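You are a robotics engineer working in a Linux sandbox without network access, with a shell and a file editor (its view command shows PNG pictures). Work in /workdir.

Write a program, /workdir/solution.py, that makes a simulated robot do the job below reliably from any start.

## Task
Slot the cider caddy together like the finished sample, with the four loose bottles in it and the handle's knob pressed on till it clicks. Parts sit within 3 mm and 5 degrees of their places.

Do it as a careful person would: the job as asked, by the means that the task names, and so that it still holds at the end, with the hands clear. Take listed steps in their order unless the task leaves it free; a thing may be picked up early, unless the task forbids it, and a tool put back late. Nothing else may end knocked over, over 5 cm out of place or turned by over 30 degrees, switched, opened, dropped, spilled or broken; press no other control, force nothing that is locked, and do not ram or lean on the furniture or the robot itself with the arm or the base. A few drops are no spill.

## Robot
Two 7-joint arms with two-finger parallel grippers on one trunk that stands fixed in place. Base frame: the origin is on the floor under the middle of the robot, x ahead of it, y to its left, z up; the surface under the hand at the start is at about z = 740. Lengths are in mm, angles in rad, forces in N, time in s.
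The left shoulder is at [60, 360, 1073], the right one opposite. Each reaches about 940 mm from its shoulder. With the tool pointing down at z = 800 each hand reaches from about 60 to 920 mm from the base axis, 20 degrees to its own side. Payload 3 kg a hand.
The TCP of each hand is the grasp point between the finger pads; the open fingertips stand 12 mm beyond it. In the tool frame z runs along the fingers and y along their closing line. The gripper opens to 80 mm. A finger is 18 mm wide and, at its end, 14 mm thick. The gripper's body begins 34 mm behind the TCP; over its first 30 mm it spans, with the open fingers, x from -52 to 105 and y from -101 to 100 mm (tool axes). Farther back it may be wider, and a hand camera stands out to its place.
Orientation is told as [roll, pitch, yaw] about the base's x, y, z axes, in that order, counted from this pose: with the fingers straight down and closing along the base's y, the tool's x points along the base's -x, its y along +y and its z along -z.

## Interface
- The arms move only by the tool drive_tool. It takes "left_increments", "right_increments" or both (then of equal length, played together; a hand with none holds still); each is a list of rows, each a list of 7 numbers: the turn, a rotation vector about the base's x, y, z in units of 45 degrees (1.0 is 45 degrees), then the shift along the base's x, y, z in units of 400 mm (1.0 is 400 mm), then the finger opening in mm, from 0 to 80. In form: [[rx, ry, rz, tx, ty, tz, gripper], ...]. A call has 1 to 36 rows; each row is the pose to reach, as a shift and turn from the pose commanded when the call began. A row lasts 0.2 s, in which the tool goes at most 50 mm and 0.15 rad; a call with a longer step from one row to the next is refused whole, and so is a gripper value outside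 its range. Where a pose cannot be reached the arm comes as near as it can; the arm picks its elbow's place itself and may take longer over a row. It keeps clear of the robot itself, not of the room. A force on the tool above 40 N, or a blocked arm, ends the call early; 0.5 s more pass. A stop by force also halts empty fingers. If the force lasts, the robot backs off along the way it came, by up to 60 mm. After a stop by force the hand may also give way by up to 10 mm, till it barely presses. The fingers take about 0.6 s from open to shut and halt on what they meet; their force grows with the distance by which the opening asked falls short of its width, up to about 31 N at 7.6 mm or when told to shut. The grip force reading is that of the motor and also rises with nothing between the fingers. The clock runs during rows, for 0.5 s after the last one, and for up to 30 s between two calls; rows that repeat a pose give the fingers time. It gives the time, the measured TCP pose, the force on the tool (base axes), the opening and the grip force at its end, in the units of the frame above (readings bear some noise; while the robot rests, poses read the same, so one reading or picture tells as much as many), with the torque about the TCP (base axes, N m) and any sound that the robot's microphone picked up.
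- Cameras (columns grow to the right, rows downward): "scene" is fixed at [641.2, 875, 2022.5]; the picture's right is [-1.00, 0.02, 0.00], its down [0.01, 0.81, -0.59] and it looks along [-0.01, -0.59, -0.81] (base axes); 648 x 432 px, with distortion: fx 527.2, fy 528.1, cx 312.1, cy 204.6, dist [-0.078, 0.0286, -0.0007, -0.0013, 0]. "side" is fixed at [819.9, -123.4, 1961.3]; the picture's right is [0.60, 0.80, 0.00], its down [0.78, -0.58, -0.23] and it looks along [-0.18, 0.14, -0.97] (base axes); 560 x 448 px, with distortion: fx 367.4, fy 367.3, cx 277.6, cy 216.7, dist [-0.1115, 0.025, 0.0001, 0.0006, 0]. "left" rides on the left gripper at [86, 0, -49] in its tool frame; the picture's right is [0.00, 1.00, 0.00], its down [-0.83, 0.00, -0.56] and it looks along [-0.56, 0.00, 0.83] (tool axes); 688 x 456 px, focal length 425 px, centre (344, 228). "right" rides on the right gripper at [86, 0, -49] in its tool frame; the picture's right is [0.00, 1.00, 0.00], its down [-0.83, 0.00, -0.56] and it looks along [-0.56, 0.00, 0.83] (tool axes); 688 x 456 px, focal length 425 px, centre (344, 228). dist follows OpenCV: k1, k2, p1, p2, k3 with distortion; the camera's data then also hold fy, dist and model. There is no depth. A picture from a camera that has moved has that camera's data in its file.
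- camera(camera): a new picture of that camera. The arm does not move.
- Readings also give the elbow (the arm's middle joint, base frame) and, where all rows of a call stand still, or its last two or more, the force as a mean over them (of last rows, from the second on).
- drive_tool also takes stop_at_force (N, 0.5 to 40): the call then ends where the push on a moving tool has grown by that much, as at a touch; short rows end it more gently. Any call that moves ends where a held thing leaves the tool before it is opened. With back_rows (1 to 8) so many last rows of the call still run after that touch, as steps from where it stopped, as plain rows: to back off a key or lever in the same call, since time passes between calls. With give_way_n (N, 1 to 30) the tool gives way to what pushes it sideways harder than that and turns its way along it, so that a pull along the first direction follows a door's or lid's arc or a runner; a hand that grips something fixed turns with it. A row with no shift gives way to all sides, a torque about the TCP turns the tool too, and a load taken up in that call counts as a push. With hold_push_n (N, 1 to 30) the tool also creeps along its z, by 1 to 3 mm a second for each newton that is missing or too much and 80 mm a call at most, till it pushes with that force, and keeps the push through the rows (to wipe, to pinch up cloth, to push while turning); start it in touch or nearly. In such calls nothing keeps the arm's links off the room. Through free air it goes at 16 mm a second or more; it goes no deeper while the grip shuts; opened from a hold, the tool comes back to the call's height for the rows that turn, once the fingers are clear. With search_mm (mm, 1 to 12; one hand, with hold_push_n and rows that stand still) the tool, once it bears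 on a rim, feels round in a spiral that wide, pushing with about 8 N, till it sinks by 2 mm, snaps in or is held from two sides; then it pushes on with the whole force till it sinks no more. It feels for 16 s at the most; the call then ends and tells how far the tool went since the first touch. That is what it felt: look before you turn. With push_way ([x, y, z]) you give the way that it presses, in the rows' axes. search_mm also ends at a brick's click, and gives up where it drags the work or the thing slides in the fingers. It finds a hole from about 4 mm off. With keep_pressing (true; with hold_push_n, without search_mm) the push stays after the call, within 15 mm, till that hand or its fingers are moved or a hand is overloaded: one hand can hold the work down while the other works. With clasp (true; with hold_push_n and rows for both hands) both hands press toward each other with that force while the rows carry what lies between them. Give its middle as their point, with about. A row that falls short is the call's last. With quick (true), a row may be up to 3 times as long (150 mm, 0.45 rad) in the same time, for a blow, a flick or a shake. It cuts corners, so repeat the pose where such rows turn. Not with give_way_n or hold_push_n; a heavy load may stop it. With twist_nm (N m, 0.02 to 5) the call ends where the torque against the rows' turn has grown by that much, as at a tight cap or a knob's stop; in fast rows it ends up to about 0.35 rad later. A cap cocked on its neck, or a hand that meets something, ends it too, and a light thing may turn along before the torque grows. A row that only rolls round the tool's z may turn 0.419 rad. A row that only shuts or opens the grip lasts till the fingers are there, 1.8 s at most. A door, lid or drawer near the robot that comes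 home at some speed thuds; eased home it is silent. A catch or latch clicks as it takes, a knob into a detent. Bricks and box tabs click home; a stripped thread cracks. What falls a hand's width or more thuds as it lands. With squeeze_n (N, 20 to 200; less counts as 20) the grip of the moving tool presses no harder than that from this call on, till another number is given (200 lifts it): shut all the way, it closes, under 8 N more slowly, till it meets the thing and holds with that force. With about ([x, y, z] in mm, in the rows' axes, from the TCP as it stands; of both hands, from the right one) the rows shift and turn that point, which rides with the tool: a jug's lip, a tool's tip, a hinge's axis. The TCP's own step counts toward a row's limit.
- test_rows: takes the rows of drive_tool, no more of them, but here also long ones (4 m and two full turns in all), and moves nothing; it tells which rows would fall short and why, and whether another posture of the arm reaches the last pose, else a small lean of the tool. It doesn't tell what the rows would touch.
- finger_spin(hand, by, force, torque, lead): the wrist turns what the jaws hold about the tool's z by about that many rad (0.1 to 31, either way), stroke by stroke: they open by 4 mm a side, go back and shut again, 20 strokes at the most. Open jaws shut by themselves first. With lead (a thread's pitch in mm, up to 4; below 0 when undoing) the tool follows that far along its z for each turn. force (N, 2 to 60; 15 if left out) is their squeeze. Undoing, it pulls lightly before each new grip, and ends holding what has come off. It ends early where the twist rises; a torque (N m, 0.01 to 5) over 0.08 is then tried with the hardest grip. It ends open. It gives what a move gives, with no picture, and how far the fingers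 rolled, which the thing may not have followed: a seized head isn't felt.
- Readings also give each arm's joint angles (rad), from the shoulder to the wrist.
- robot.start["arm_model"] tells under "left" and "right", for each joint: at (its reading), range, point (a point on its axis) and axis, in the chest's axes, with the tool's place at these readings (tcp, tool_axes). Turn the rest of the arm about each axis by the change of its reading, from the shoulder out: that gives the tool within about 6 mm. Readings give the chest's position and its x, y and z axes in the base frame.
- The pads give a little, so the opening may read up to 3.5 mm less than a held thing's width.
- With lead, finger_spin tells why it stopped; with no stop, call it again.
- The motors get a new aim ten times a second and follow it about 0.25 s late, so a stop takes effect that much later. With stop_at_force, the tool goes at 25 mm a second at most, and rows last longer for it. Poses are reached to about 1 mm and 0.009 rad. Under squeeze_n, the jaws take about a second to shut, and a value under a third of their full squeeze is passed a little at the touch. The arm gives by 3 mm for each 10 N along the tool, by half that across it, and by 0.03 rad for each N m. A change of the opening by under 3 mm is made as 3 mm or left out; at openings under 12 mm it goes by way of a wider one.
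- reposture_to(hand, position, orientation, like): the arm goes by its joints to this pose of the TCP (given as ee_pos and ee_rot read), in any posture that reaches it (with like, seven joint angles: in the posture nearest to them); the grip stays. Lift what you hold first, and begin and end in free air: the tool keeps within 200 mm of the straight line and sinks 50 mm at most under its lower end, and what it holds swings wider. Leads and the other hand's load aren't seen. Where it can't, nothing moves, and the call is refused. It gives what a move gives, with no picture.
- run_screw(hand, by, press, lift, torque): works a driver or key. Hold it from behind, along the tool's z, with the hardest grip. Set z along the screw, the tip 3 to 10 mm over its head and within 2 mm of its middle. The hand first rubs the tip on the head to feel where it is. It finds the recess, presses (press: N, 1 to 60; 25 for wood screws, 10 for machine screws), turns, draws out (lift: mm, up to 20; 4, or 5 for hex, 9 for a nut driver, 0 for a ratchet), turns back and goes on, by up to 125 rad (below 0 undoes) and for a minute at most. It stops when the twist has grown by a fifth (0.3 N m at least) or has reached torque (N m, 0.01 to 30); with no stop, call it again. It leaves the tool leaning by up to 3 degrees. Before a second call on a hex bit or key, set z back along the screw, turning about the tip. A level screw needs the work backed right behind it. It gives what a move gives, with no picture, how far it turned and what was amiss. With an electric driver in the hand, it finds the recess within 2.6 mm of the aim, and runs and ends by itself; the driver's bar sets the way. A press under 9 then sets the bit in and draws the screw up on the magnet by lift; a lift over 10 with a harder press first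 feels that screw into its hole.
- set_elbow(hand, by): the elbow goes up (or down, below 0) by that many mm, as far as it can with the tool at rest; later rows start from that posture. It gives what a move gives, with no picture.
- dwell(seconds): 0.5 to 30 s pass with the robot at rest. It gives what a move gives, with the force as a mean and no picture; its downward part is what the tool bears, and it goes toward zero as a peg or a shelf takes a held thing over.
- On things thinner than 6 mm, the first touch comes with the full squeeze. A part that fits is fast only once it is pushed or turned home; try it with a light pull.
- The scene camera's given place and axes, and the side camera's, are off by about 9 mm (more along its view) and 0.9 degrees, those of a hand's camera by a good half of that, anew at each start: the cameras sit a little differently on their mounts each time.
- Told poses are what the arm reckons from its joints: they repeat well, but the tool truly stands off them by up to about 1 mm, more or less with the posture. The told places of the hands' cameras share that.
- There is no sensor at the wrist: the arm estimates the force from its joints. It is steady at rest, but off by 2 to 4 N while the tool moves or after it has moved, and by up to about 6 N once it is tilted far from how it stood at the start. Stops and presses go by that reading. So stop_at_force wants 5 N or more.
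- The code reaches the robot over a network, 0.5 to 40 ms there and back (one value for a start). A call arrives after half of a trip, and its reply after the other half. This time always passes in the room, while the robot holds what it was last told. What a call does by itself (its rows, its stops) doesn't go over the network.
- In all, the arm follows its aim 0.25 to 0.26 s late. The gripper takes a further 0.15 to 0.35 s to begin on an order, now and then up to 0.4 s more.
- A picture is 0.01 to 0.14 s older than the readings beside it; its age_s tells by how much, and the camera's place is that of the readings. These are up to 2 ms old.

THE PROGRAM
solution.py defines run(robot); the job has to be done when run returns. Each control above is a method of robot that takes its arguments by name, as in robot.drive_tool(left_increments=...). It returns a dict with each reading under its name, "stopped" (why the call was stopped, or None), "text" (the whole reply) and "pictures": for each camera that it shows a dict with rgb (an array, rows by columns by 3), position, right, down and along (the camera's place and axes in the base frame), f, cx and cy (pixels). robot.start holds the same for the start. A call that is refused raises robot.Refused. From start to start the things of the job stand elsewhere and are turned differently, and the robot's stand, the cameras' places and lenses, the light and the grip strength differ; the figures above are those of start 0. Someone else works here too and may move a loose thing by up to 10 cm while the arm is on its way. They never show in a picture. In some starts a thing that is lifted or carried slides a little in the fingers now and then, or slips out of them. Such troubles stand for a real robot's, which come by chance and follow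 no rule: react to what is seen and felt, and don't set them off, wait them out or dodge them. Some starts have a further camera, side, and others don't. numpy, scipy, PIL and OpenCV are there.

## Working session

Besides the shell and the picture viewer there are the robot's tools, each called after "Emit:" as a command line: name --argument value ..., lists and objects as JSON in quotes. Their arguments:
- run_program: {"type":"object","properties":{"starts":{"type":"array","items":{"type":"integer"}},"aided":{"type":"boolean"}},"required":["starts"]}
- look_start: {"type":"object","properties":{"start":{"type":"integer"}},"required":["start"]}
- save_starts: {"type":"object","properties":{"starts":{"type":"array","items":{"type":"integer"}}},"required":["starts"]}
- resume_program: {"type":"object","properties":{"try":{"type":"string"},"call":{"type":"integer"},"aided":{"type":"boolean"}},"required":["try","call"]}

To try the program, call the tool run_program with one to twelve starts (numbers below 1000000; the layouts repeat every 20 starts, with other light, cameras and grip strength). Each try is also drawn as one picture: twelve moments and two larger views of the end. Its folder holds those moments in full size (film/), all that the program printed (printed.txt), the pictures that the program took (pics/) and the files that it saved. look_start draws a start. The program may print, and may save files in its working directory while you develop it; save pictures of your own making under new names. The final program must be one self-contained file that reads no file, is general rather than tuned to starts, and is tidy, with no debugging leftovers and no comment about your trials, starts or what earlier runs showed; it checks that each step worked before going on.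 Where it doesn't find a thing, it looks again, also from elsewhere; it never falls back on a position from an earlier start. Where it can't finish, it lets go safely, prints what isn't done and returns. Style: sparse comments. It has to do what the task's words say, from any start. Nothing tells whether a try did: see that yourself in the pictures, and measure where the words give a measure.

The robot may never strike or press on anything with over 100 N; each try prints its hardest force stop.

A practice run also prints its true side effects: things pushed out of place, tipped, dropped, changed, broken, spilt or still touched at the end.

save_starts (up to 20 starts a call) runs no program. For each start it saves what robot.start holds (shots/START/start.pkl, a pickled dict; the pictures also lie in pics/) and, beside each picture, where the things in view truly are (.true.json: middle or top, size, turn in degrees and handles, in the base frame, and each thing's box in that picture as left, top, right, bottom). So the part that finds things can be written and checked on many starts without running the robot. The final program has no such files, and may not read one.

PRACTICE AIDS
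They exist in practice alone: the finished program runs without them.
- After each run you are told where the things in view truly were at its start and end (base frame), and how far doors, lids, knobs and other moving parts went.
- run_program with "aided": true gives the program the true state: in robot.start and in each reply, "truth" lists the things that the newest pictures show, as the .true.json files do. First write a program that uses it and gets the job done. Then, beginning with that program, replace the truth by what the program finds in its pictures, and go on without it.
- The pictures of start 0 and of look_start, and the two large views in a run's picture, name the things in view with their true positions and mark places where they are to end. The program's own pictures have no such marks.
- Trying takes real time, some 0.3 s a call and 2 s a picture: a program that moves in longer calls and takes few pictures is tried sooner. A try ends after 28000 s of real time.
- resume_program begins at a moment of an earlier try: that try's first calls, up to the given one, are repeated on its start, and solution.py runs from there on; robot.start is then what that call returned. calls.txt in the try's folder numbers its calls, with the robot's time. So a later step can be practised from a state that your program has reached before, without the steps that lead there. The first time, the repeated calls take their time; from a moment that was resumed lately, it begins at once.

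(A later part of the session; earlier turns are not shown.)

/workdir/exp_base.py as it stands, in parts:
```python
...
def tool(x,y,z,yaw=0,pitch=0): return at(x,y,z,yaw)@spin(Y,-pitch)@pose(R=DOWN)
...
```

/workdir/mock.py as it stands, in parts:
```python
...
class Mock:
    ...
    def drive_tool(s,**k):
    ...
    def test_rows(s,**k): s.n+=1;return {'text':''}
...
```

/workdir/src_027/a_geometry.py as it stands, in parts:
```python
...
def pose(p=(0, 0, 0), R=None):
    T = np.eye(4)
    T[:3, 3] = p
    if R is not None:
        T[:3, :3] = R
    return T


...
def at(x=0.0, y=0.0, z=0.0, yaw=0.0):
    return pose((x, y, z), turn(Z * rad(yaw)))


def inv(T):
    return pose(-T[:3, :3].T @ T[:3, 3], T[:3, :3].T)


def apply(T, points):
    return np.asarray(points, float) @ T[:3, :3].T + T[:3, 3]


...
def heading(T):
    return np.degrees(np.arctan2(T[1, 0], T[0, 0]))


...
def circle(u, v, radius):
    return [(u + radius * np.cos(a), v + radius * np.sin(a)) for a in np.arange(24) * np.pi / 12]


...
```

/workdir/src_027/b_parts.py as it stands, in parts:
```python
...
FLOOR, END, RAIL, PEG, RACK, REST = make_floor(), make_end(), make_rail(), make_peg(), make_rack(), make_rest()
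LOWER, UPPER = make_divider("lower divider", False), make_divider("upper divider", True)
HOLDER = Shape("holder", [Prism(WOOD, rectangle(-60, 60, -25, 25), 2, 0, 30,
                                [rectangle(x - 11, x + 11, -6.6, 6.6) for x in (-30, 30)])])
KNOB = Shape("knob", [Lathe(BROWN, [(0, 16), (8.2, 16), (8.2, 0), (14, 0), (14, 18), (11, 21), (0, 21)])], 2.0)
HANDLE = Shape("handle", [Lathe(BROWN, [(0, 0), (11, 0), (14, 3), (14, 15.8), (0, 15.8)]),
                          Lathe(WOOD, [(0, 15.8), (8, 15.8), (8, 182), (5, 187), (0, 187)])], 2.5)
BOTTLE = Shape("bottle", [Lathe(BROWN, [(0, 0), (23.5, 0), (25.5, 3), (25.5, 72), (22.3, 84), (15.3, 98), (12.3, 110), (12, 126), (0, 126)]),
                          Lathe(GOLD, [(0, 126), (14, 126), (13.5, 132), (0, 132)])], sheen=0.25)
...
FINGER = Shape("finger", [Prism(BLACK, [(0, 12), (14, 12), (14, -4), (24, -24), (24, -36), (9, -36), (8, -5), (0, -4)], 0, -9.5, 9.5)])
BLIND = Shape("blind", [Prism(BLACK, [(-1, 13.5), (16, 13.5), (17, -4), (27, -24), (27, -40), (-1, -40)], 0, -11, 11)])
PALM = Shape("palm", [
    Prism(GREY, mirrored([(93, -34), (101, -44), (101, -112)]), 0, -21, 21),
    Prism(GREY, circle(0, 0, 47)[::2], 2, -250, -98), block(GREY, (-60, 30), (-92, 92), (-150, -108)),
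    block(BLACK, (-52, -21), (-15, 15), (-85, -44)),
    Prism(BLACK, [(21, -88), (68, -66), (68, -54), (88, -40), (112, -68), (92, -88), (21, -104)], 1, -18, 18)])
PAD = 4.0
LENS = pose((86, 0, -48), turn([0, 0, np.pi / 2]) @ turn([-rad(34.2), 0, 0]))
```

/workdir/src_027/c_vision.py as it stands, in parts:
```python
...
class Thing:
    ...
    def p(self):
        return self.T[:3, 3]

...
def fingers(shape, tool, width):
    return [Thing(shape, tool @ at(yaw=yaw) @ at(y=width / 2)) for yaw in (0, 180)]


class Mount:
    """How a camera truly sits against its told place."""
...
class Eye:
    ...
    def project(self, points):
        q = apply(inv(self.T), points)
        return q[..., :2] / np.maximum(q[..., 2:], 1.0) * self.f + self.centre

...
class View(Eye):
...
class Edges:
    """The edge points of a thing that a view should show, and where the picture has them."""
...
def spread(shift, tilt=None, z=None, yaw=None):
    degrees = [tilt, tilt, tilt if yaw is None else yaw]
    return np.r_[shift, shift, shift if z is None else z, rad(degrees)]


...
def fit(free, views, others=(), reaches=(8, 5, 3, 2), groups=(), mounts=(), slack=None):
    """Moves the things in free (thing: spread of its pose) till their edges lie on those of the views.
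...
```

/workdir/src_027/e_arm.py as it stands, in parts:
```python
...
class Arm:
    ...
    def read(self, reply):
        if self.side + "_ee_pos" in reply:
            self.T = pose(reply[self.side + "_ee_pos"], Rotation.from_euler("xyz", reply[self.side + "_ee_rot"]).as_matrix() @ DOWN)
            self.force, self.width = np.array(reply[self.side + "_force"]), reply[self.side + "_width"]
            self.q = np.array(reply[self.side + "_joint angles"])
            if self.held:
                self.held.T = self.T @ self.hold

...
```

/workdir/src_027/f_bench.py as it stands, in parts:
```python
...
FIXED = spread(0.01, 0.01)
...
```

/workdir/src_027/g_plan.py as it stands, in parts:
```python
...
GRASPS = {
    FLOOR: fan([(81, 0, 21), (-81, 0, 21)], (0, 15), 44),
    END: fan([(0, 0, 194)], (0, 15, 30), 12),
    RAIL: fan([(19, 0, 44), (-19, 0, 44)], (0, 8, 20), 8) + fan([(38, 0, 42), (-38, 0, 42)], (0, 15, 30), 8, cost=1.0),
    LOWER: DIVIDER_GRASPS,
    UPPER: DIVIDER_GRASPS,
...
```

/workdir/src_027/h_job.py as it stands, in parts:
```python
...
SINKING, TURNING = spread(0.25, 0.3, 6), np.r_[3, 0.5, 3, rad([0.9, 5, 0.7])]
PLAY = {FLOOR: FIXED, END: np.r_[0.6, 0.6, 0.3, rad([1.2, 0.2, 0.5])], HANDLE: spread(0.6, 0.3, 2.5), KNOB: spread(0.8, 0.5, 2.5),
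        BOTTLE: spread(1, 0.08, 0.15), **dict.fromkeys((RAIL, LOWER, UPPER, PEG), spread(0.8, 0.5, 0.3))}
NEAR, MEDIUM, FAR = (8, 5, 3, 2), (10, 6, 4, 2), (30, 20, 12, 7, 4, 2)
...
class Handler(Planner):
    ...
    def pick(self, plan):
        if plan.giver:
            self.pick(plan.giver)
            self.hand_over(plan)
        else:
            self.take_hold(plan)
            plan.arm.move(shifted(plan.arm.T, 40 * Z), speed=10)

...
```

```bash
cd /workdir && sed -n 1,12p mock.py; cat > rp.py <<'EOF'
# offline: free fit of handle and caddy in pictures of an un-aided try
import glob,json,pickle,sys
from PIL import Image
exec(''.join(open(f).read() for f in sorted(glob.glob('/workdir/src/*.py'))))
np.set_printoptions(precision=2,suppress=True,linewidth=200)
SH={s.name:s for s in (FLOOR,END,RAIL,PEG,RACK,REST,LOWER,UPPER,HOLDER,KNOB,HANDLE,BOTTLE)}
def load(d,n,mounts):
    f=glob.glob(d+'/pics/%03d_*.png'%n)[0];side=f.split('_')[-1][:-4];p=json.load(open(f[:-3]+'json'));p['rgb']=np.array(Image.open(f).convert('RGB'))
    cam=pose(p['position'],Rotation.from_matrix(np.array([p['right'],p['down'],p['along']]).T).as_matrix());tool=cam@inv(LENS)
    v=View(p,tool,mounts[side],[]);v.tool=tool;v.rgb=p['rgb'];v.side=side;return v
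def draw(v,things,name,s=2):
    im=cv2.resize(v.rgb,None,fx=s,fy=s,interpolation=cv2.INTER_CUBIC)
    for t in things:
        e=Edges(v,t,[o for o in things if o is not t],3)
        for q in v.project(apply(t.T,e.points)): cv2.circle(im,tuple(np.round((q+.5)*s-.5).astype(int)),1,(255,0,0),-1)
    Image.fromarray(im).save(name)
if __name__=='__main__':
    w=pickle.load(open('runs/028_start103/s17.pkl','rb'));meta=pickle.load(open('runs/028_start103/s17.meta','rb'))
    mounts={}
    for k,T in w[1].items(): mounts[k]=Mount();mounts[k].T=T
    things=[Thing(SH[n],T) for n,T in w[0]];floor=things[meta['floor']];mem=[floor]+[things[k] for k in meta['seats'] if k is not None]
    d='runs/027_start103'
    for a,b in [(742,743),(748,749),(754,755),(770,771),(795,796),(820,821),(842,843),(865,866),(870,871),(892,893),(917,918),(946,947)]:
        L,R=load(d,a,mounts),load(d,b,mounts);L.hands=fingers(BLIND,L.tool,27);R.hands=fingers(BLIND,R.tool,80)+[Thing(PALM,L.tool)]+fingers(FINGER,L.tool,27)
        q=fit({t:PLAY[t.shape] for t in mem if t.shape not in(BOTTLE,LOWER,UPPER)},[L,R],mem,NEAR,[(mem,floor.T,spread(5,.15,.6,2))])
        g=GRASPS[HANDLE];best=None
        for gr in g:
            h=Thing(HANDLE,L.tool@inv(gr.T));T0=h.T
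            qq=fit({h:FIXED},[L,R],mem,FAR,[([h],L.tool@at(z=PAD),TURNING)])
            if best is None or qq[h][0]>best[0][0]: best=qq[h],h,T0
        s,h,T0=best
        tip=lambda T:apply(inv(floor.T),apply(T,(0,0,187)))
        print(a,'floor',floor.p,round(heading(floor.T),1),'fit',np.round(s,2),'nominal tip',tip(T0),'fitted tip',tip(h.T),'head',apply(inv(floor.T),h.p),'tcp',apply(inv(floor.T),L.tool[:3,3]))
        if a in(742,770): draw(R,mem+[h],'/tmp/r%d.png'%a);draw(L,mem+[h],'/tmp/l%d.png'%a)
EOF
python3 rp.py; grep -n "HOLE_Z *[=,]" src/*.py | head -3; sed -n 50,60p src/b_parts.py
```

```text
from dev import *
import traceback,warnings
warnings.simplefilter("ignore")
class Mock:
    class Refused(Exception): pass
    def __init__(s,st):
        s.start=pickle.load(open(f'/workdir/shots/{st}/start.pkl','rb'));s.o={k:v for k,v in s.start.items() if k.startswith(('left','right'))};s.n=0;s.t=0;s.cmd={}
    def setT(s,h,T):
        s.o[h+'_ee_pos']=T[:3,3].copy();s.o[h+'_ee_rot']=Rotation.from_matrix(T[:3,:3]@DOWN).as_euler('xyz')
        s.o[h+'_joint angles']=getattr(s.job,h).chain.solve([T])[0][0]
    def drive_tool(s,**k):
        s.n+=1
742 floor [623.1   -9.   740.53] 74.2 fit [  0.98 178.  ] nominal tip [103.49  -2.19 180.58] fitted tip [103.36  -0.89 178.38] head [290.35  -2.61 179.13] tcp [287.3   -2.55 183.6 ]
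748 floor [622.99  -9.02 740.79] 74.1 fit [  0.98 163.  ] nominal tip [ 87.71  -1.65 180.33] fitted tip [ 87.59  -0.93 177.43] head [274.58  -1.72 179.14] tcp [271.53  -1.66 183.59]
754 floor [623.18  -7.9  741.31] 73.9 fit [ 1. 12.] nominal tip [ 86.05  -1.78 180.94] fitted tip [ 86.05  -1.49 178.69] head [273.05  -1.16 178.66] tcp [269.88  -1.14 183.04]
770 floor [622.92  -8.34 740.74] 73.9 fit [  0.95 164.  ] nominal tip [ 87.37  -1.06 181.59] fitted tip [ 87.35  -0.17 181.17] head [274.34  -0.4  179.13] tcp [271.2   -0.37 183.61]
795 floor [623.19  -8.56 740.88] 74.0 fit [  0.96 162.  ] nominal tip [ 87.53  -1.4  180.66] fitted tip [ 86.96  -0.78 179.55] head [273.96  -1.09 177.94] tcp [271.36  -1.04 182.85]
820 floor [623.17  -8.53 740.8 ] 74.0 fit [  0.92 162.  ] nominal tip [ 87.98  -0.02 179.26] fitted tip [ 87.91   0.4  180.32] head [274.9    0.33 178.64] tcp [271.78   0.34 183.21]
842 floor [622.83  -8.84 740.57] 73.7 fit [  0.94 163.  ] nominal tip [ 88.19  -3.04 178.9 ] fitted tip [ 88.19  -1.68 180.31] head [275.18  -0.27 178.91] tcp [271.96  -0.25 183.43]
865 floor [622.99  -8.99 740.31] 73.7 fit [  0.96 168.  ] nominal tip [ 88.02  -2.94 180.87] fitted tip [ 87.73  -1.64 180.86] head [274.73  -0.72 180.13] tcp [271.81  -0.7  184.88]
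870 floor [622.89  -8.98 740.33] 73.8 fit [  0.96 166.  ] nominal tip [ 87.75  -2.92 178.29] fitted tip [ 87.53  -1.67 178.06] head [274.53  -0.96 177.54] tcp [271.54  -0.93 182.24]
892 floor [622.92  -8.91 740.26] 73.7 fit [  0.94 164.  ] nominal tip [ 88.8   -2.7  178.64] fitted tip [ 88.66  -1.55 180.95] head [275.64  -0.52 178.21] tcp [272.57  -0.47 182.96]
917 floor [622.88  -8.91 740.32] 73.7 fit [  0.96 164.  ] nominal tip [ 88.92  -1.12 177.93] fitted tip [ 88.75  -0.16 181.03] head [275.73   0.81 178.91] tcp [272.67   0.84 183.67]
946 floor [623.37  -8.75 740.35] 73.6 fit [  0.93 164.  ] nominal tip [ 87.97  -3.89 177.65] fitted tip [ 87.89  -2.2  181.09] head [274.87  -1.03 179.12] tcp [271.68  -0.98 183.86]
src/b_parts.py:7:END_X, PEG_X, RAIL_Y, RAIL_Z, HOLE_Z, CELL = 72.3, 88.9, 69.2, 50.0, 180.0, 34.8
src/b_parts.py:23:    return Shape("end", [Prism(BLUE, mirrored(half), 1, -6, 6, [rectangle(-22.7, 22.7, 15.4, 28.6), circle(0, HOLE_Z, 8.6)])])

FLOOR, END, RAIL, PEG, RACK, REST = make_floor(), make_end(), make_rail(), make_peg(), make_rack(), make_rest()
LOWER, UPPER = make_divider("lower divider", False), make_divider("upper divider", True)
HOLDER = Shape("holder", [Prism(WOOD, rectangle(-60, 60, -25, 25), 2, 0, 30,
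                                [rectangle(x - 11, x + 11, -6.6, 6.6) for x in (-30, 30)])])
KNOB = Shape("knob", [Lathe(BROWN, [(0, 16), (8.2, 16), (8.2, 0), (14, 0), (14, 18), (11, 21), (0, 21)])], 2.0)
HANDLE = Shape("handle", [Lathe(BROWN, [(0, 0), (11, 0), (14, 3), (14, 15.8), (0, 15.8)]),
                          Lathe(WOOD, [(0, 15.8), (8, 15.8), (8, 182), (5, 187), (0, 187)])], 2.5)
BOTTLE = Shape("bottle", [Lathe(BROWN, [(0, 0), (23.5, 0), (25.5, 3), (25.5, 72), (22.3, 84), (15.3, 98), (12.3, 110), (12, 126), (0, 126)]),
                          Lathe(GOLD, [(0, 126), (14, 126), (13.5, 132), (0, 132)])], sheen=0.25)
```

```bash
cd /workdir && cat > rp2.py <<'EOF'
from rp import *
import re
d='runs/027_start103';F=at(623,-8.8,740,73.9)
for f in sorted(glob.glob(d+'/pics/*.json'),key=lambda f:int(re.findall(r'(\d+)_\w+\.json',f)[0])):
    n=int(re.findall(r'(\d+)_\w+\.json',f)[0])
    if 740<n<1025:
        p=json.load(open(f));cam=pose(p['position'],Rotation.from_matrix(np.array([p['right'],p['down'],p['along']]).T).as_matrix());tool=inv(F)@cam@inv(LENS)
        print(f.split('/')[-1][:-5],tool[:3,3],end='\n' if 'right' in f else '   ')
EOF
python3 rp2.py; awk 'NR>=690 && NR<=760' runs/027_start103/calls.txt | tr '\n' ';'
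```

```text
742_left [286.89  -1.41 184.54]   743_right [-61.61 108.77 354.49]
748_left [271.02  -1.03 184.81]   749_right [-61.52 108.22 354.47]
754_left [270.1   -1.41 185.37]   755_right [-99.95  -0.16 184.43]
762_left [115.48  -0.05 184.93]   763_right [-87.63  -0.55 185.07]
770_left [270.86  -0.52 185.47]   771_right [-74.24 -91.92 312.65]
778_left [271.09  -1.57 185.26]   779_right [-99.37   0.39 184.05]
787_left [112.72  -0.54 184.83]   788_right [-87.05   0.27 184.77]
795_left [270.71  -1.08 185.11]   796_right [-75.78 -92.55 312.57]
803_left [269.5   -0.69 185.53]   804_right [-99.95   0.62 184.72]
811_left [115.37   0.39 184.89]   812_right [-87.97   0.68 185.5 ]
820_left [271.05   0.37 185.54]   821_right [-74.49 -91.8  312.89]
828_left [269.92  -1.06 185.5 ]   829_right [-99.98   0.27 184.47]
834_left [114.42  -1.35 185.24]   835_right [-87.96   0.43 184.94]
842_left [270.92  -1.29 185.41]   843_right [-75.03 -91.68 312.86]
850_left [270.72  -3.19 184.83]   851_right [-99.52   0.26 184.34]
857_left [116.04  -1.4  185.81]   858_right [-87.78   0.44 185.26]
865_left [270.47  -1.87 186.87]   866_right [-74.12 -92.57 313.29]
870_left [270.13  -1.72 184.35]   871_right [-74.12 -92.57 313.19]
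878_left [269.34  -1.23 185.03]   879_right [-99.74   0.48 184.88]
884_left [114.28  -1.21 184.79]   885_right [-88.1    0.92 184.78]
892_left [271.35  -1.44 184.84]   893_right [-75.12 -92.67 312.43]
901_left [270.53  -1.47 185.38]   902_right [-99.74   0.47 185.02]
909_left [120.95  -0.41 184.92]   910_right [-86.72   0.48 184.49]
917_left [271.35  -0.12 185.74]   918_right [-71.35 -91.91 312.15]
922_left [270.42  -3.11 186.22]   923_right [-71.29 -91.78 312.06]
930_left [270.15  -3.15 186.51]   931_right [-100.11    0.77  184.35]
937_left [118.04  -2.14 185.71]   938_right [-87.57   0.62 185.47]
946_left [270.7   -3.06 185.85]   947_right [-73.52 -93.56 313.43]
956_left [449.19 108.45  43.74]   957_right [213.99  90.26 200.11]
964_left [451.68 109.78  59.97]   965_right [214.15  89.97 200.79]
973_left [450.34 111.15  94.1 ]   975_left [450.01 110.73  60.22]   986_left [284.92  -4.67 185.26]   987_right [-66.14 103.51 356.2 ]
990_left [287.51  -0.27 183.92]   991_right [-66.19 103.27 356.13]
995_left [271.8   -1.03 185.2 ]   996_right [-66.22 103.37 356.13]
1004_left [272.24  -0.94 184.95]   1005_right [-97.76  -1.12 184.79]
1012_left [ 91.36  -1.83 185.15]   1013_right [-86.63   0.63 184.44]
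1020_left [ 91.53  -2.31 224.92]   1021_right [-89.24 -96.53 313.99]
690 1212.0 s camera;691 1213.4 s drive_tool;692 1214.1 s drive_tool;693 1214.8 s drive_tool;694 1216.1 s drive_tool;695 1216.1 s camera;696 1216.2 s camera;697 1217.4 s drive_tool;698 1217.6 s test_rows;699 1221.0 s drive_tool;700 1223.4 s drive_tool;701 1223.4 s camera;702 1223.4 s camera;703 1224.7 s drive_tool;704 1225.4 s drive_tool;705 1226.1 s drive_tool;706 1228.0 s drive_tool;707 1235.7 s drive_tool;708 1242.4 s drive_tool;709 1242.4 s camera;710 1242.5 s camera;711 1245.2 s drive_tool;712 1247.3 s drive_tool;713 1248.0 s test_rows;714 1251.2 s drive_tool;715 1258.9 s drive_tool;716 1260.0 s drive_tool;717 1260.0 s camera;718 1260.0 s camera;719 1261.4 s drive_tool;720 1262.1 s drive_tool;721 1262.8 s drive_tool;722 1263.0 s test_rows;723 1266.1 s drive_tool;724 1268.4 s drive_tool;725 1268.5 s camera;726 1268.5 s camera;727 1269.7 s drive_tool;728 1270.5 s drive_tool;729 1271.2 s drive_tool;730 1272.9 s drive_tool;731 1280.6 s drive_tool;732 1287.8 s drive_tool;733 1287.8 s camera;734 1287.9 s camera;735 1290.7 s drive_tool;736 1292.8 s drive_tool;737 1293.5 s test_rows;738 1296.6 s drive_tool;739 1304.3 s drive_tool;740 1305.6 s drive_tool;741 1305.6 s camera;742 1305.7 s camera;743 1306.9 s drive_tool;744 1307.6 s drive_tool;745 1308.3 s drive_tool;746 1308.5 s test_rows;747 1311.6 s drive_tool;748 1313.9 s drive_tool;749 1313.9 s camera;750 1314.0 s camera;751 1315.2 s drive_tool;752 1315.9 s drive_tool;753 1316.6 s drive_tool;754 1318.5 s drive_tool;755 1326.3 s drive_tool;756 1333.0 s drive_tool;757 1333.0 s camera;758 1333.0 s camera;759 1336.1 s drive_tool;760 1338.2 s drive_tool;
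```

```bash
cd /workdir && python3 - <<'EOF'
from PIL import Image,ImageDraw
import glob
d='runs/027_start103/pics/'
ns=[763,788,812,835,858,885,910,938,1013]
im=Image.new('RGB',(3*480,3*240+2*330))
for i,n in enumerate(ns):
    a=Image.open(glob.glob(d+'%d_*.png'%n)[0]).convert('RGB').crop((284,396,404,456)).resize((480,240),Image.BICUBIC).point(lambda v:min(255,int(255*(v/255)**.55)))
    ImageDraw.Draw(a).text((3,3),str(n),fill='red');im.paste(a,(i%3*480,i//3*240))
for i,n in enumerate([762,787,909,937,1004,1012]):
    a=Image.open(glob.glob(d+'%d_*.png'%n)[0]).convert('RGB').resize((480,318),Image.BICUBIC)
    ImageDraw.Draw(a).text((3,3),str(n),fill='red');im.paste(a,(i%3*480,720+i//3*330))
im.save('/tmp/pick.png')
EOF
```

```text
(no output)
```

View /tmp/pick.png

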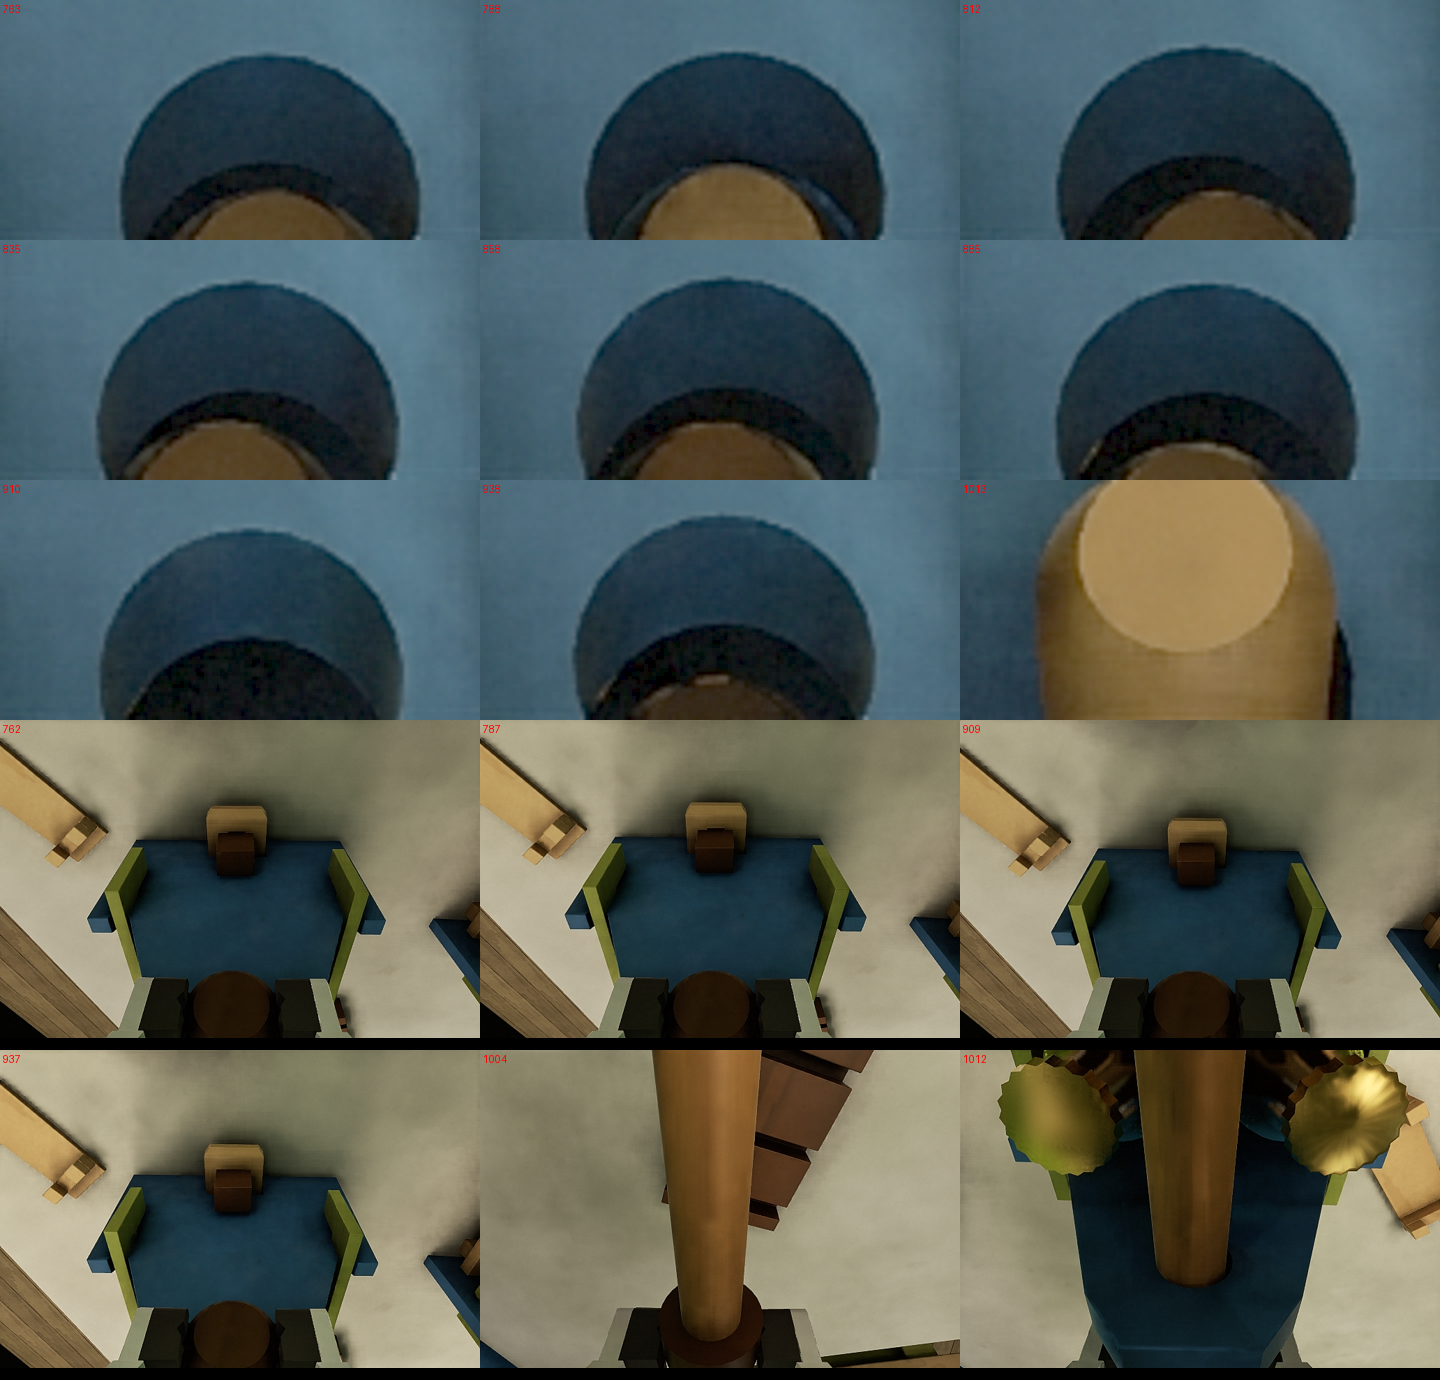

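```bash
cd /workdir && cat > solution.py <<'EOF'
import numpy as np
def show(o):
    print({k:(np.round(v,2).tolist() if not isinstance(v,str) and v is not None else v) for k,v in o.items() if k.startswith(('left','right','stopped')) and 'changed' not in k})
def run(robot):
    print(robot.start['text'][:1500])
    d=-np.array([np.cos(np.radians(73.9)),np.sin(np.radians(73.9)),0])
    print(robot.start.get('truth'))
    r=robot.test_rows(left_increments=[[0,0,0,*(d*k*2/400),0] for k in range(1,13)]);print(r['text'][:800])
    for i in range(8):
        o=robot.drive_tool(left_increments=[[0,0,0,*(d*k/400),0] for k in (1,2,3,3)],stop_at_force=25)
        print(o['stopped'],o['left_ee_pos'],o['left_force'],o['left_ft_torque'],o['right_ee_pos'],o['right_force'])
        if i in(0,2): robot.camera(camera='scene');robot.camera(camera='side')
EOF
```

```text
(no output)
```

Emit:
resume_program --try "runs/027_start103" --call 708 --aided true

```text
start 103: the program ran to its end; ended at 1252 s after 13 calls; force stops 0; side effects: caddy handle is still touched; picture: runs/029_start103/film.png
truly, at the start (base frame, mm): caddy floor middle [514.0, -80.0, 754.0], turned 8.0 degrees; caddy divider middle [647.0, 211.0, 778.0], turned -33.0 degrees; caddy divider middle [659.0, -211.0, 778.0], turned 2.0 degrees; caddy end middle [707.0, 303.0, 849.0], turned -33.0 degrees; locking peg middle [574.0, 51.0, 766.0], turned -7.0 degrees; caddy rail middle [677.0, 257.0, 773.0], turned -33.0 degrees; caddy end middle [663.0, -321.0, 849.0], turned 2.0 degrees; locking peg middle [449.0, -380.0, 766.0], turned -131.0 degrees; caddy rail middle [661.0, -266.0, 773.0], turned 2.0 degrees; pear cider bottle middle [744.0, 450.0, 806.0], turned 153.0 degrees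; pear cider bottle middle [509.0, 380.0, 806.0], turned 147.0 degrees; pear cider bottle middle [727.0, -406.0, 806.0], turned -161.0 degrees; pear cider bottle middle [573.0, -420.0, 806.0], turned -114.0 degrees; caddy handle middle [485.0, 117.0, 764.0], turned 14.0 degrees; handle knob middle [666.0, -517.0, 751.0], turned 42.0 degrees; key holder middle [500.0, -240.0, 755.0], turned -90.0 degrees
truly, at the end (base frame, mm): caddy floor middle [623.0, -9.0, 754.0], turned -106.0 degrees; caddy divider middle [623.0, -9.0, 798.0], turned -106.0 degrees; caddy divider middle [623.0, -9.0, 798.0], turned -17.0 degrees; caddy end middle [643.0, 60.0, 841.0], turned -16.0 degrees; locking peg middle [647.0, 76.0, 770.0], turned -16.0 degrees; caddy rail middle [690.0, -28.0, 815.0], turned -106.0 degrees; caddy end middle [603.0, -78.0, 841.0], turned -16.0 degrees; locking peg middle [598.0, -94.0, 770.0], turned -16.0 degrees; caddy rail middle [557.0, 10.0, 815.0], turned 74.0 degrees; pear cider bottle middle [599.0, 33.0, 834.0], turned 29.0 degrees; pear cider bottle middle [665.0, 15.0, 834.0], turned 42.0 degrees; pear cider bottle middle [580.0, -32.0, 834.0], turned -71.0 degrees; pear cider bottle middle [647.0, -52.0, 834.0], turned -53.0 degrees; caddy handle middle [629.0, 12.0, 920.0], turned -19.0 degrees; handle knob middle [666.0, -517.0, 751.0], turned 42.0 degrees; grooved holder middle [677.0, 257.0, 754.0], turned -123.0 degrees
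0.0], 'yaw': -106.0, 'tilt': 0, 'foot_top_z': [790.0, 840.0]}, {'name': 'caddy end', 'centre': [603.0, -78.0, 841.0], 'size': [176.0, 12.0, 202.0], 'yaw': -16.0, 'tilt': 0, 'foot_top_z': [740.0, 942.0]}, {'name': 'locking peg', 'centre': [598.0, -94.0, 770.0], 'size': [26.0, 20.0, 52.0], 'yaw': -16.0, 'tilt': 0, 'foot_top_z': [744.0, 796.0]}, {'name': 'caddy rail', 'centre': [557.0, 10.0, 815.0], 'size': [196.0, 8.0, 50.0], 'yaw': 74.0, 'tilt': 0, 'foot_top_z': [790.0, 840.0]}, {'name': 'pear cider bottle', 'centre': [599.0, 33.0, 834.0], 'size': [52.0, 52.0, 132.0], 'yaw': 29.0, 'tilt': 0, 'foot_top_z': [768.0, 900.0]}, {'name': 'pear cider bottle', 'centre': [665.0, 15.0, 834.0], 'size': [52.0, 52.0, 132.0], 'yaw': 42.0, 'tilt': 0, 'foot_top_z': [768.0, 900.0]}, {'name': 'pear cider bottle', 'centre': [580.0, -32.0, 834.0], 'size': [52.0, 52.0, 132.0], 'yaw': -71.0, 'tilt': 0, 'foot_top_z': [768.0, 900.0]}, {'name': 'pear cider bottle', 'centre': [647.0, -52.0, 834.0], 'size': [52.0, 52.0, 132.0], 'yaw': -53.0, 'tilt': 0, 'foot_top_z': [768.0, 900.0]}, {'name': 'caddy handle', 'centre': [630.0, 15.0, 920.0], 'size': [28.0, 28.0, 187.0], 'yaw': -19.0, 'tilt': 90, 'foot_top_z': [902.0, 937.0]}, {'name': 'handle knob', 'centre': [666.0, -517.0, 751.0], 'size': [28.0, 28.0, 21.0], 'yaw': 42.0, 'tilt': 0, 'foot_top_z': [740.0, 761.0]}, {'name': 'grooved holder', 'centre': [677.0, 257.0, 754.0], 'size': [150.0, 100.0, 28.0], 'yaw': -123.0, 'tilt': 0, 'foot_top_z': [740.0, 768.0]}]
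left hand would fall short: row 2, 3, 4, 5, 6, 7, 8, 9, 10, 11, 12 (row 2: the arm would meet the other arm; short by 4.0 mm and 0.0 rad; another posture of the arm reaches the last pose)
None [654.4, 99.4, 924.5] [1.2, -0.2, 0.6] [-0.02, 0.21, 0.06] [599.6, -93.8, 924.3] [0.9, -0.1, 1.4]
None [654.4, 99.4, 924.5] [1.3, -0.3, 0.6] [-0.02, 0.21, 0.06] [599.6, -93.8, 924.4] [0.9, -0.1, 1.3]
None [654.4, 99.4, 924.5] [1.3, -0.3, 0.5] [-0.03, 0.19, 0.05] [599.6, -93.8, 924.4] [0.8, -0.1, 1.3]
None [654.4, 99.4, 924.5] [1.3, -0.3, 0.6] [0.0, 0.22, 0.07] [599.6, -93.8, 924.4] [0.9, -0.1, 1.5]
None [654.4, 99.4, 924.6] [1.3, -0.2, 0.5] [-0.04, 0.22, 0.06] [599.6, -93.8, 924.4] [0.8, -0.1, 1.4]
None [654.4, 99.4, 924.6] [1.4, -0.3, 0.5] [0.0, 0.21, 0.07] [599.6, -93.8, 924.4] [0.9, -0.1, 1.4]
None [654.4, 99.4, 924.6] [1.4, -0.2, 0.6] [-0.02, 0.23, 0.06] [599.6, -93.8, 924.4] [0.9, -0.1, 1.4]
None [654.4, 99.4, 924.6] [1.4, -0.3, 0.6] [0.0, 0.23, 0.05] [599.6, -93.8, 924.4] [0.8, -0.1, 1.4]
```

```bash
cd /workdir && ls runs/029_start103/pics && head -c 1600 runs/029_start103/printed.txt && python3 - <<'EOF'
from PIL import Image
import glob
fs=sorted(glob.glob('runs/029_start103/pics/*_scene.png'))[-1:]+sorted(glob.glob('runs/029_start103/pics/*_side.png'))[-1:]
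im=Image.new('RGB',(1700,680))
x=0
for f in fs:
    a=Image.open(f).convert('RGB');a=a.resize((int(a.width*1.4),int(a.height*1.4)),Image.BICUBIC);im.paste(a,(x,0));x+=a.width
im.save('/tmp/pick.png')
EOF
```

```text
765_scene.json
765_scene.png
766_side.json
766_side.png
769_scene.json
769_scene.png
770_side.json
770_side.png
time_s: 1242.4
left_ee_pos: [655.2, 102.2, 924.6]
left_ee_rot: [-0.002, -0.007, -1.85]
left_force: [0.8, -0.9, -0.6]
left_ft_torque: [0.1, 0.1, -0.06]
left_width: 26.5
left_gripper_force: 36.0
left_joint angles: [-2.386, -0.497, 2.754, 1.808, 0.244, 0.883, -1.595]
left_elbow: [239.9, 233.0, 1314.0]
left hand out of reach, approached as far as the arm can: row 28 (row 28: the arm would meet the other arm; short by 5.0 mm and 0.0 rad)
right_ee_pos: [599.6, -93.7, 924.4]
right_ee_rot: [-0.002, 0.005, 1.288]
right_force: [-0.1, -2.1, 2.0]
right_ft_torque: [0.25, 0.15, 0.07]
right_width: 32.4
right_gripper_force: 0.0
right_joint angles: [0.956, 0.391, -0.522, 2.005, 0.257, 0.813, -1.0]
right_elbow: [201.0, -231.0, 1337.9]
left joints allow a turn about the tool's z of: [2.094, 0.0]
chest position: [-0.0, 0.1, 1073.0]
chest axes: [[1.0, 0.0, 0.0], [0.0, 1.0, 0.0], [0.0, 0.0, 1.0]]
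[{'name': 'caddy floor', 'centre': [623.0, -9.0, 754.0], 'size': [232.0, 128.0, 28.0], 'yaw': -106.0, 'tilt': 0, 'foot_top_z': [740.0, 768.0]}, {'name': 'caddy divider', 'centre': [623.0, -9.0, 798.0], 'size': [126.0, 8.0, 60.0], 'yaw': -106.0, 'tilt': 0, 'foot_top_z': [768.0, 828.0]}, {'name': 'caddy divider', 'centre': [623.0, -9.0, 798.0], 'size': [126.0, 8.0, 60.0], 'yaw': -17.0, 'tilt': 180, 'foot_top_z': [768.0, 828.0]}, {'name': 'caddy end', 'centre': [643.0, 60.0, 841.0], 'size': [176.0, 12.0, 202.0], 'yaw': -16.0, 'tilt': 0, 'foot_top_z': [740.0, 942.0]}, {'name': 'locking peg', 'centre': [647.0, 76.0, 770.0], 'size': [26.0, 20.0, 52.0], 'yaw': -16.0, 'tilt': 0, 'foot_top_z': [744.0, 796.0]}, {
```

View /tmp/pick.png

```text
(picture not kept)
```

```bash
cd /workdir && sed -n 195,300p src/g_plan.py
```

```text
    def goal(self, seat):
        """Where a part has to go, given how the parts that take it stand; along the handle these sway, so there the floor counts."""
        nominal = T = self.floor.T @ seat.T
        anchors = [a for a in seat.anchors if a.thing]
        if len(anchors) == 1:
            T = anchors[0].thing.T @ inv(anchors[0].T) @ seat.T
        if len(anchors) == 2:
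            joints = [np.r_[a.T[0, 3], seat.T[1, 3], seat.T[2, 3] + 40 * (seat.shape is RAIL)] for a in anchors]
            planned = apply(self.floor.T, joints)
            found = np.array([apply(a.thing.T @ inv(a.T), joint) for a, joint in zip(anchors, joints)])
            R = swing(planned[0] - planned[1], found[0] - found[1])
            T = pose(found.mean(0) + R @ (T[:3, 3] - planned.mean(0)), R @ T[:3, :3])
        return T @ at(z=apply(inv(T), nominal[:3, 3])[2]) if seat.shape in (HANDLE, KNOB) else T

    def way(self, seat):
        return seat.way @ (self.goal(seat) @ inv(seat.T))[:3, :3].T

    def stance(self, arm, poses, things, width):
        """What it costs to have the hand at these poses, for nearness to the things and for awkward joints."""
        q, awkward = arm.chain.solve(poses)
        if not np.isfinite(awkward).all():
            return np.inf
        room = 14.0
        for T, joints in zip(poses, q):
            room = arm.room(T, things, width, NOTHING, joints, room)
            if room < 0.3:
                return np.inf
        return awkward.max() + 3.5 * ramp(room, 14, 2) ** 2 + 8 * ramp(room, 2.2, 0.3) + 5 * ramp(-arm.sign * poses[0][1, 3], 130, 350)

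    def cheapest(self, arm, grasp, T, shape, judge, limit):
        """The twin of a part at T that suits a grasp best, and its cost."""
        options = [twin for twin in twins(shape) if (T @ twin @ grasp.T)[2, 2] < 0.17]
        best = limit, None
        if options:
            tools = [T @ twin @ grasp.T for twin in options]
            bias = np.array([abs(tool[2, 1]) * 6 + abs(arm.chain.twist(tool) - arm.chain.bearing(tool)) / 300 for tool in tools])
            bounds = arm.chain.solve(tools)[1] + bias
            for k in np.argsort(bounds):
                if bounds[k] < best[0]:
                    cost = judge(tools[k]) + bias[k]
                    if cost < best[0]:
                        best = cost, options[k]
        return best

    @staticmethod
    def coming(tool):
        return [tool, backed(tool, 35), backed(tool, 75), shifted(tool, 40 * Z)]

    @staticmethod
    def going(tool, way):
        return [tool, shifted(tool, 40 * Z)] + [shifted(tool, step * share) for step in way for share in (0.5, 1)] + [shifted(tool, step + 45 * Z) for step in way[:1]]

    def taking(self, arm, grasp, thing, things):
        def judge(tool):
            if arm.room(tool, [thing], grasp.opening, NOTHING, limit=3) < 1.5:
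                return np.inf
            return self.stance(arm, self.coming(tool), things, grasp.opening)

        key = arm, grasp, hash(b"".join(t.T.tobytes() for t in [thing] + things))
        if key not in self.known_takes:
            self.known_takes[key] = self.cheapest(arm, grasp, thing.T, thing.shape, judge, np.inf)
        return self.known_takes[key]

    @staticmethod
    def firm(shape, goal, things):
        """What a hand must keep clear of as it brings a part to the goal; the ends sway aside for the handle and its knob."""
        threading = shape in (HANDLE, KNOB) and goal[2, 3] > TABLE + 100
        return [t for t in things if not (threading and t.shape is END)]

    def putting(self, arm, grasp, shape, goal, way, things, limit=np.inf):
        things = self.firm(shape, goal, things)
        return self.cheapest(arm, grasp, goal, shape, lambda tool: self.stance(arm, self.going(tool, way), things, grasp.release), limit)

    def surcharge(self, thing, arm, grasp):
        return grasp.cost + abs(thing.p[1] - 150 * arm.sign) / 600 + 1.2 * self.misses[thing, arm] + 3 * self.misses[thing, arm, grasp]

    def tightness(self, shape, goal, way, things):
        """What it costs that a part comes near other things on its way in."""
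        path = [Thing(shape, shifted(goal, step * share)) for step in way for share in (0, 0.5, 1)]
        room = min((between(part, t, 10) for t in things if t not in self.caddy() for part in path), default=10)
        return 4 * ramp(room, 10, 3) + 6 * ramp(room, 3, 0.5) if room > 0.5 else np.inf

    def plan(self, thing, goal, way, ignored=(), in_hand=False, limit=9.0, arms=None, grasps=None):
        """The best way for one arm to take a thing and put it at the goal, coming in by the offsets in way."""
        things = [t for t in self.things if t is not thing and t not in ignored]
        best, tight = Plan(limit), self.tightness(thing.shape, goal, way, things)
        for grasp, arm in itertools.product(sorted(grasps or GRASPS[thing.shape], key=lambda grasp: grasp.cost), arms or self.arms):
            cost = (grasp.cost if in_hand else self.surcharge(thing, arm, grasp)) + abs(goal[1, 3] - 150 * arm.sign) / 600 + tight
            if cost < best.cost:
                take_cost, taken = (0, at()) if in_hand else self.taking(arm, grasp, thing, things)
                if cost + take_cost < best.cost:
                    put_cost, put = self.putting(arm, grasp, thing.shape, goal, way, things, best.cost - cost - take_cost)
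                    if put is not None:
                        best = Plan(cost + put_cost + take_cost, thing, arm, grasp, taken, put, goal, way)
        return best

    def takes(self, arm, thing, ignored=()):
        """Every way for an arm to take a thing as it lies, the best first."""
        things = [t for t in self.things if t is not thing and t not in ignored]
        options = [(grasp, *self.taking(arm, grasp, thing, things)) for grasp in all_grasps(thing.shape)]
        return sorted((Plan(cost + self.surcharge(thing, arm, grasp), thing, arm, grasp, taken)
                       for grasp, cost, taken in options if taken is not None), key=lambda plan: plan.cost)

    def meeting(self, first, second, relative):
        """Where the giving hand waits for the taking one, which stands at relative to it; and the cost of that."""
        giver, taker, thing = first.arm, second.arm, first.thing
```

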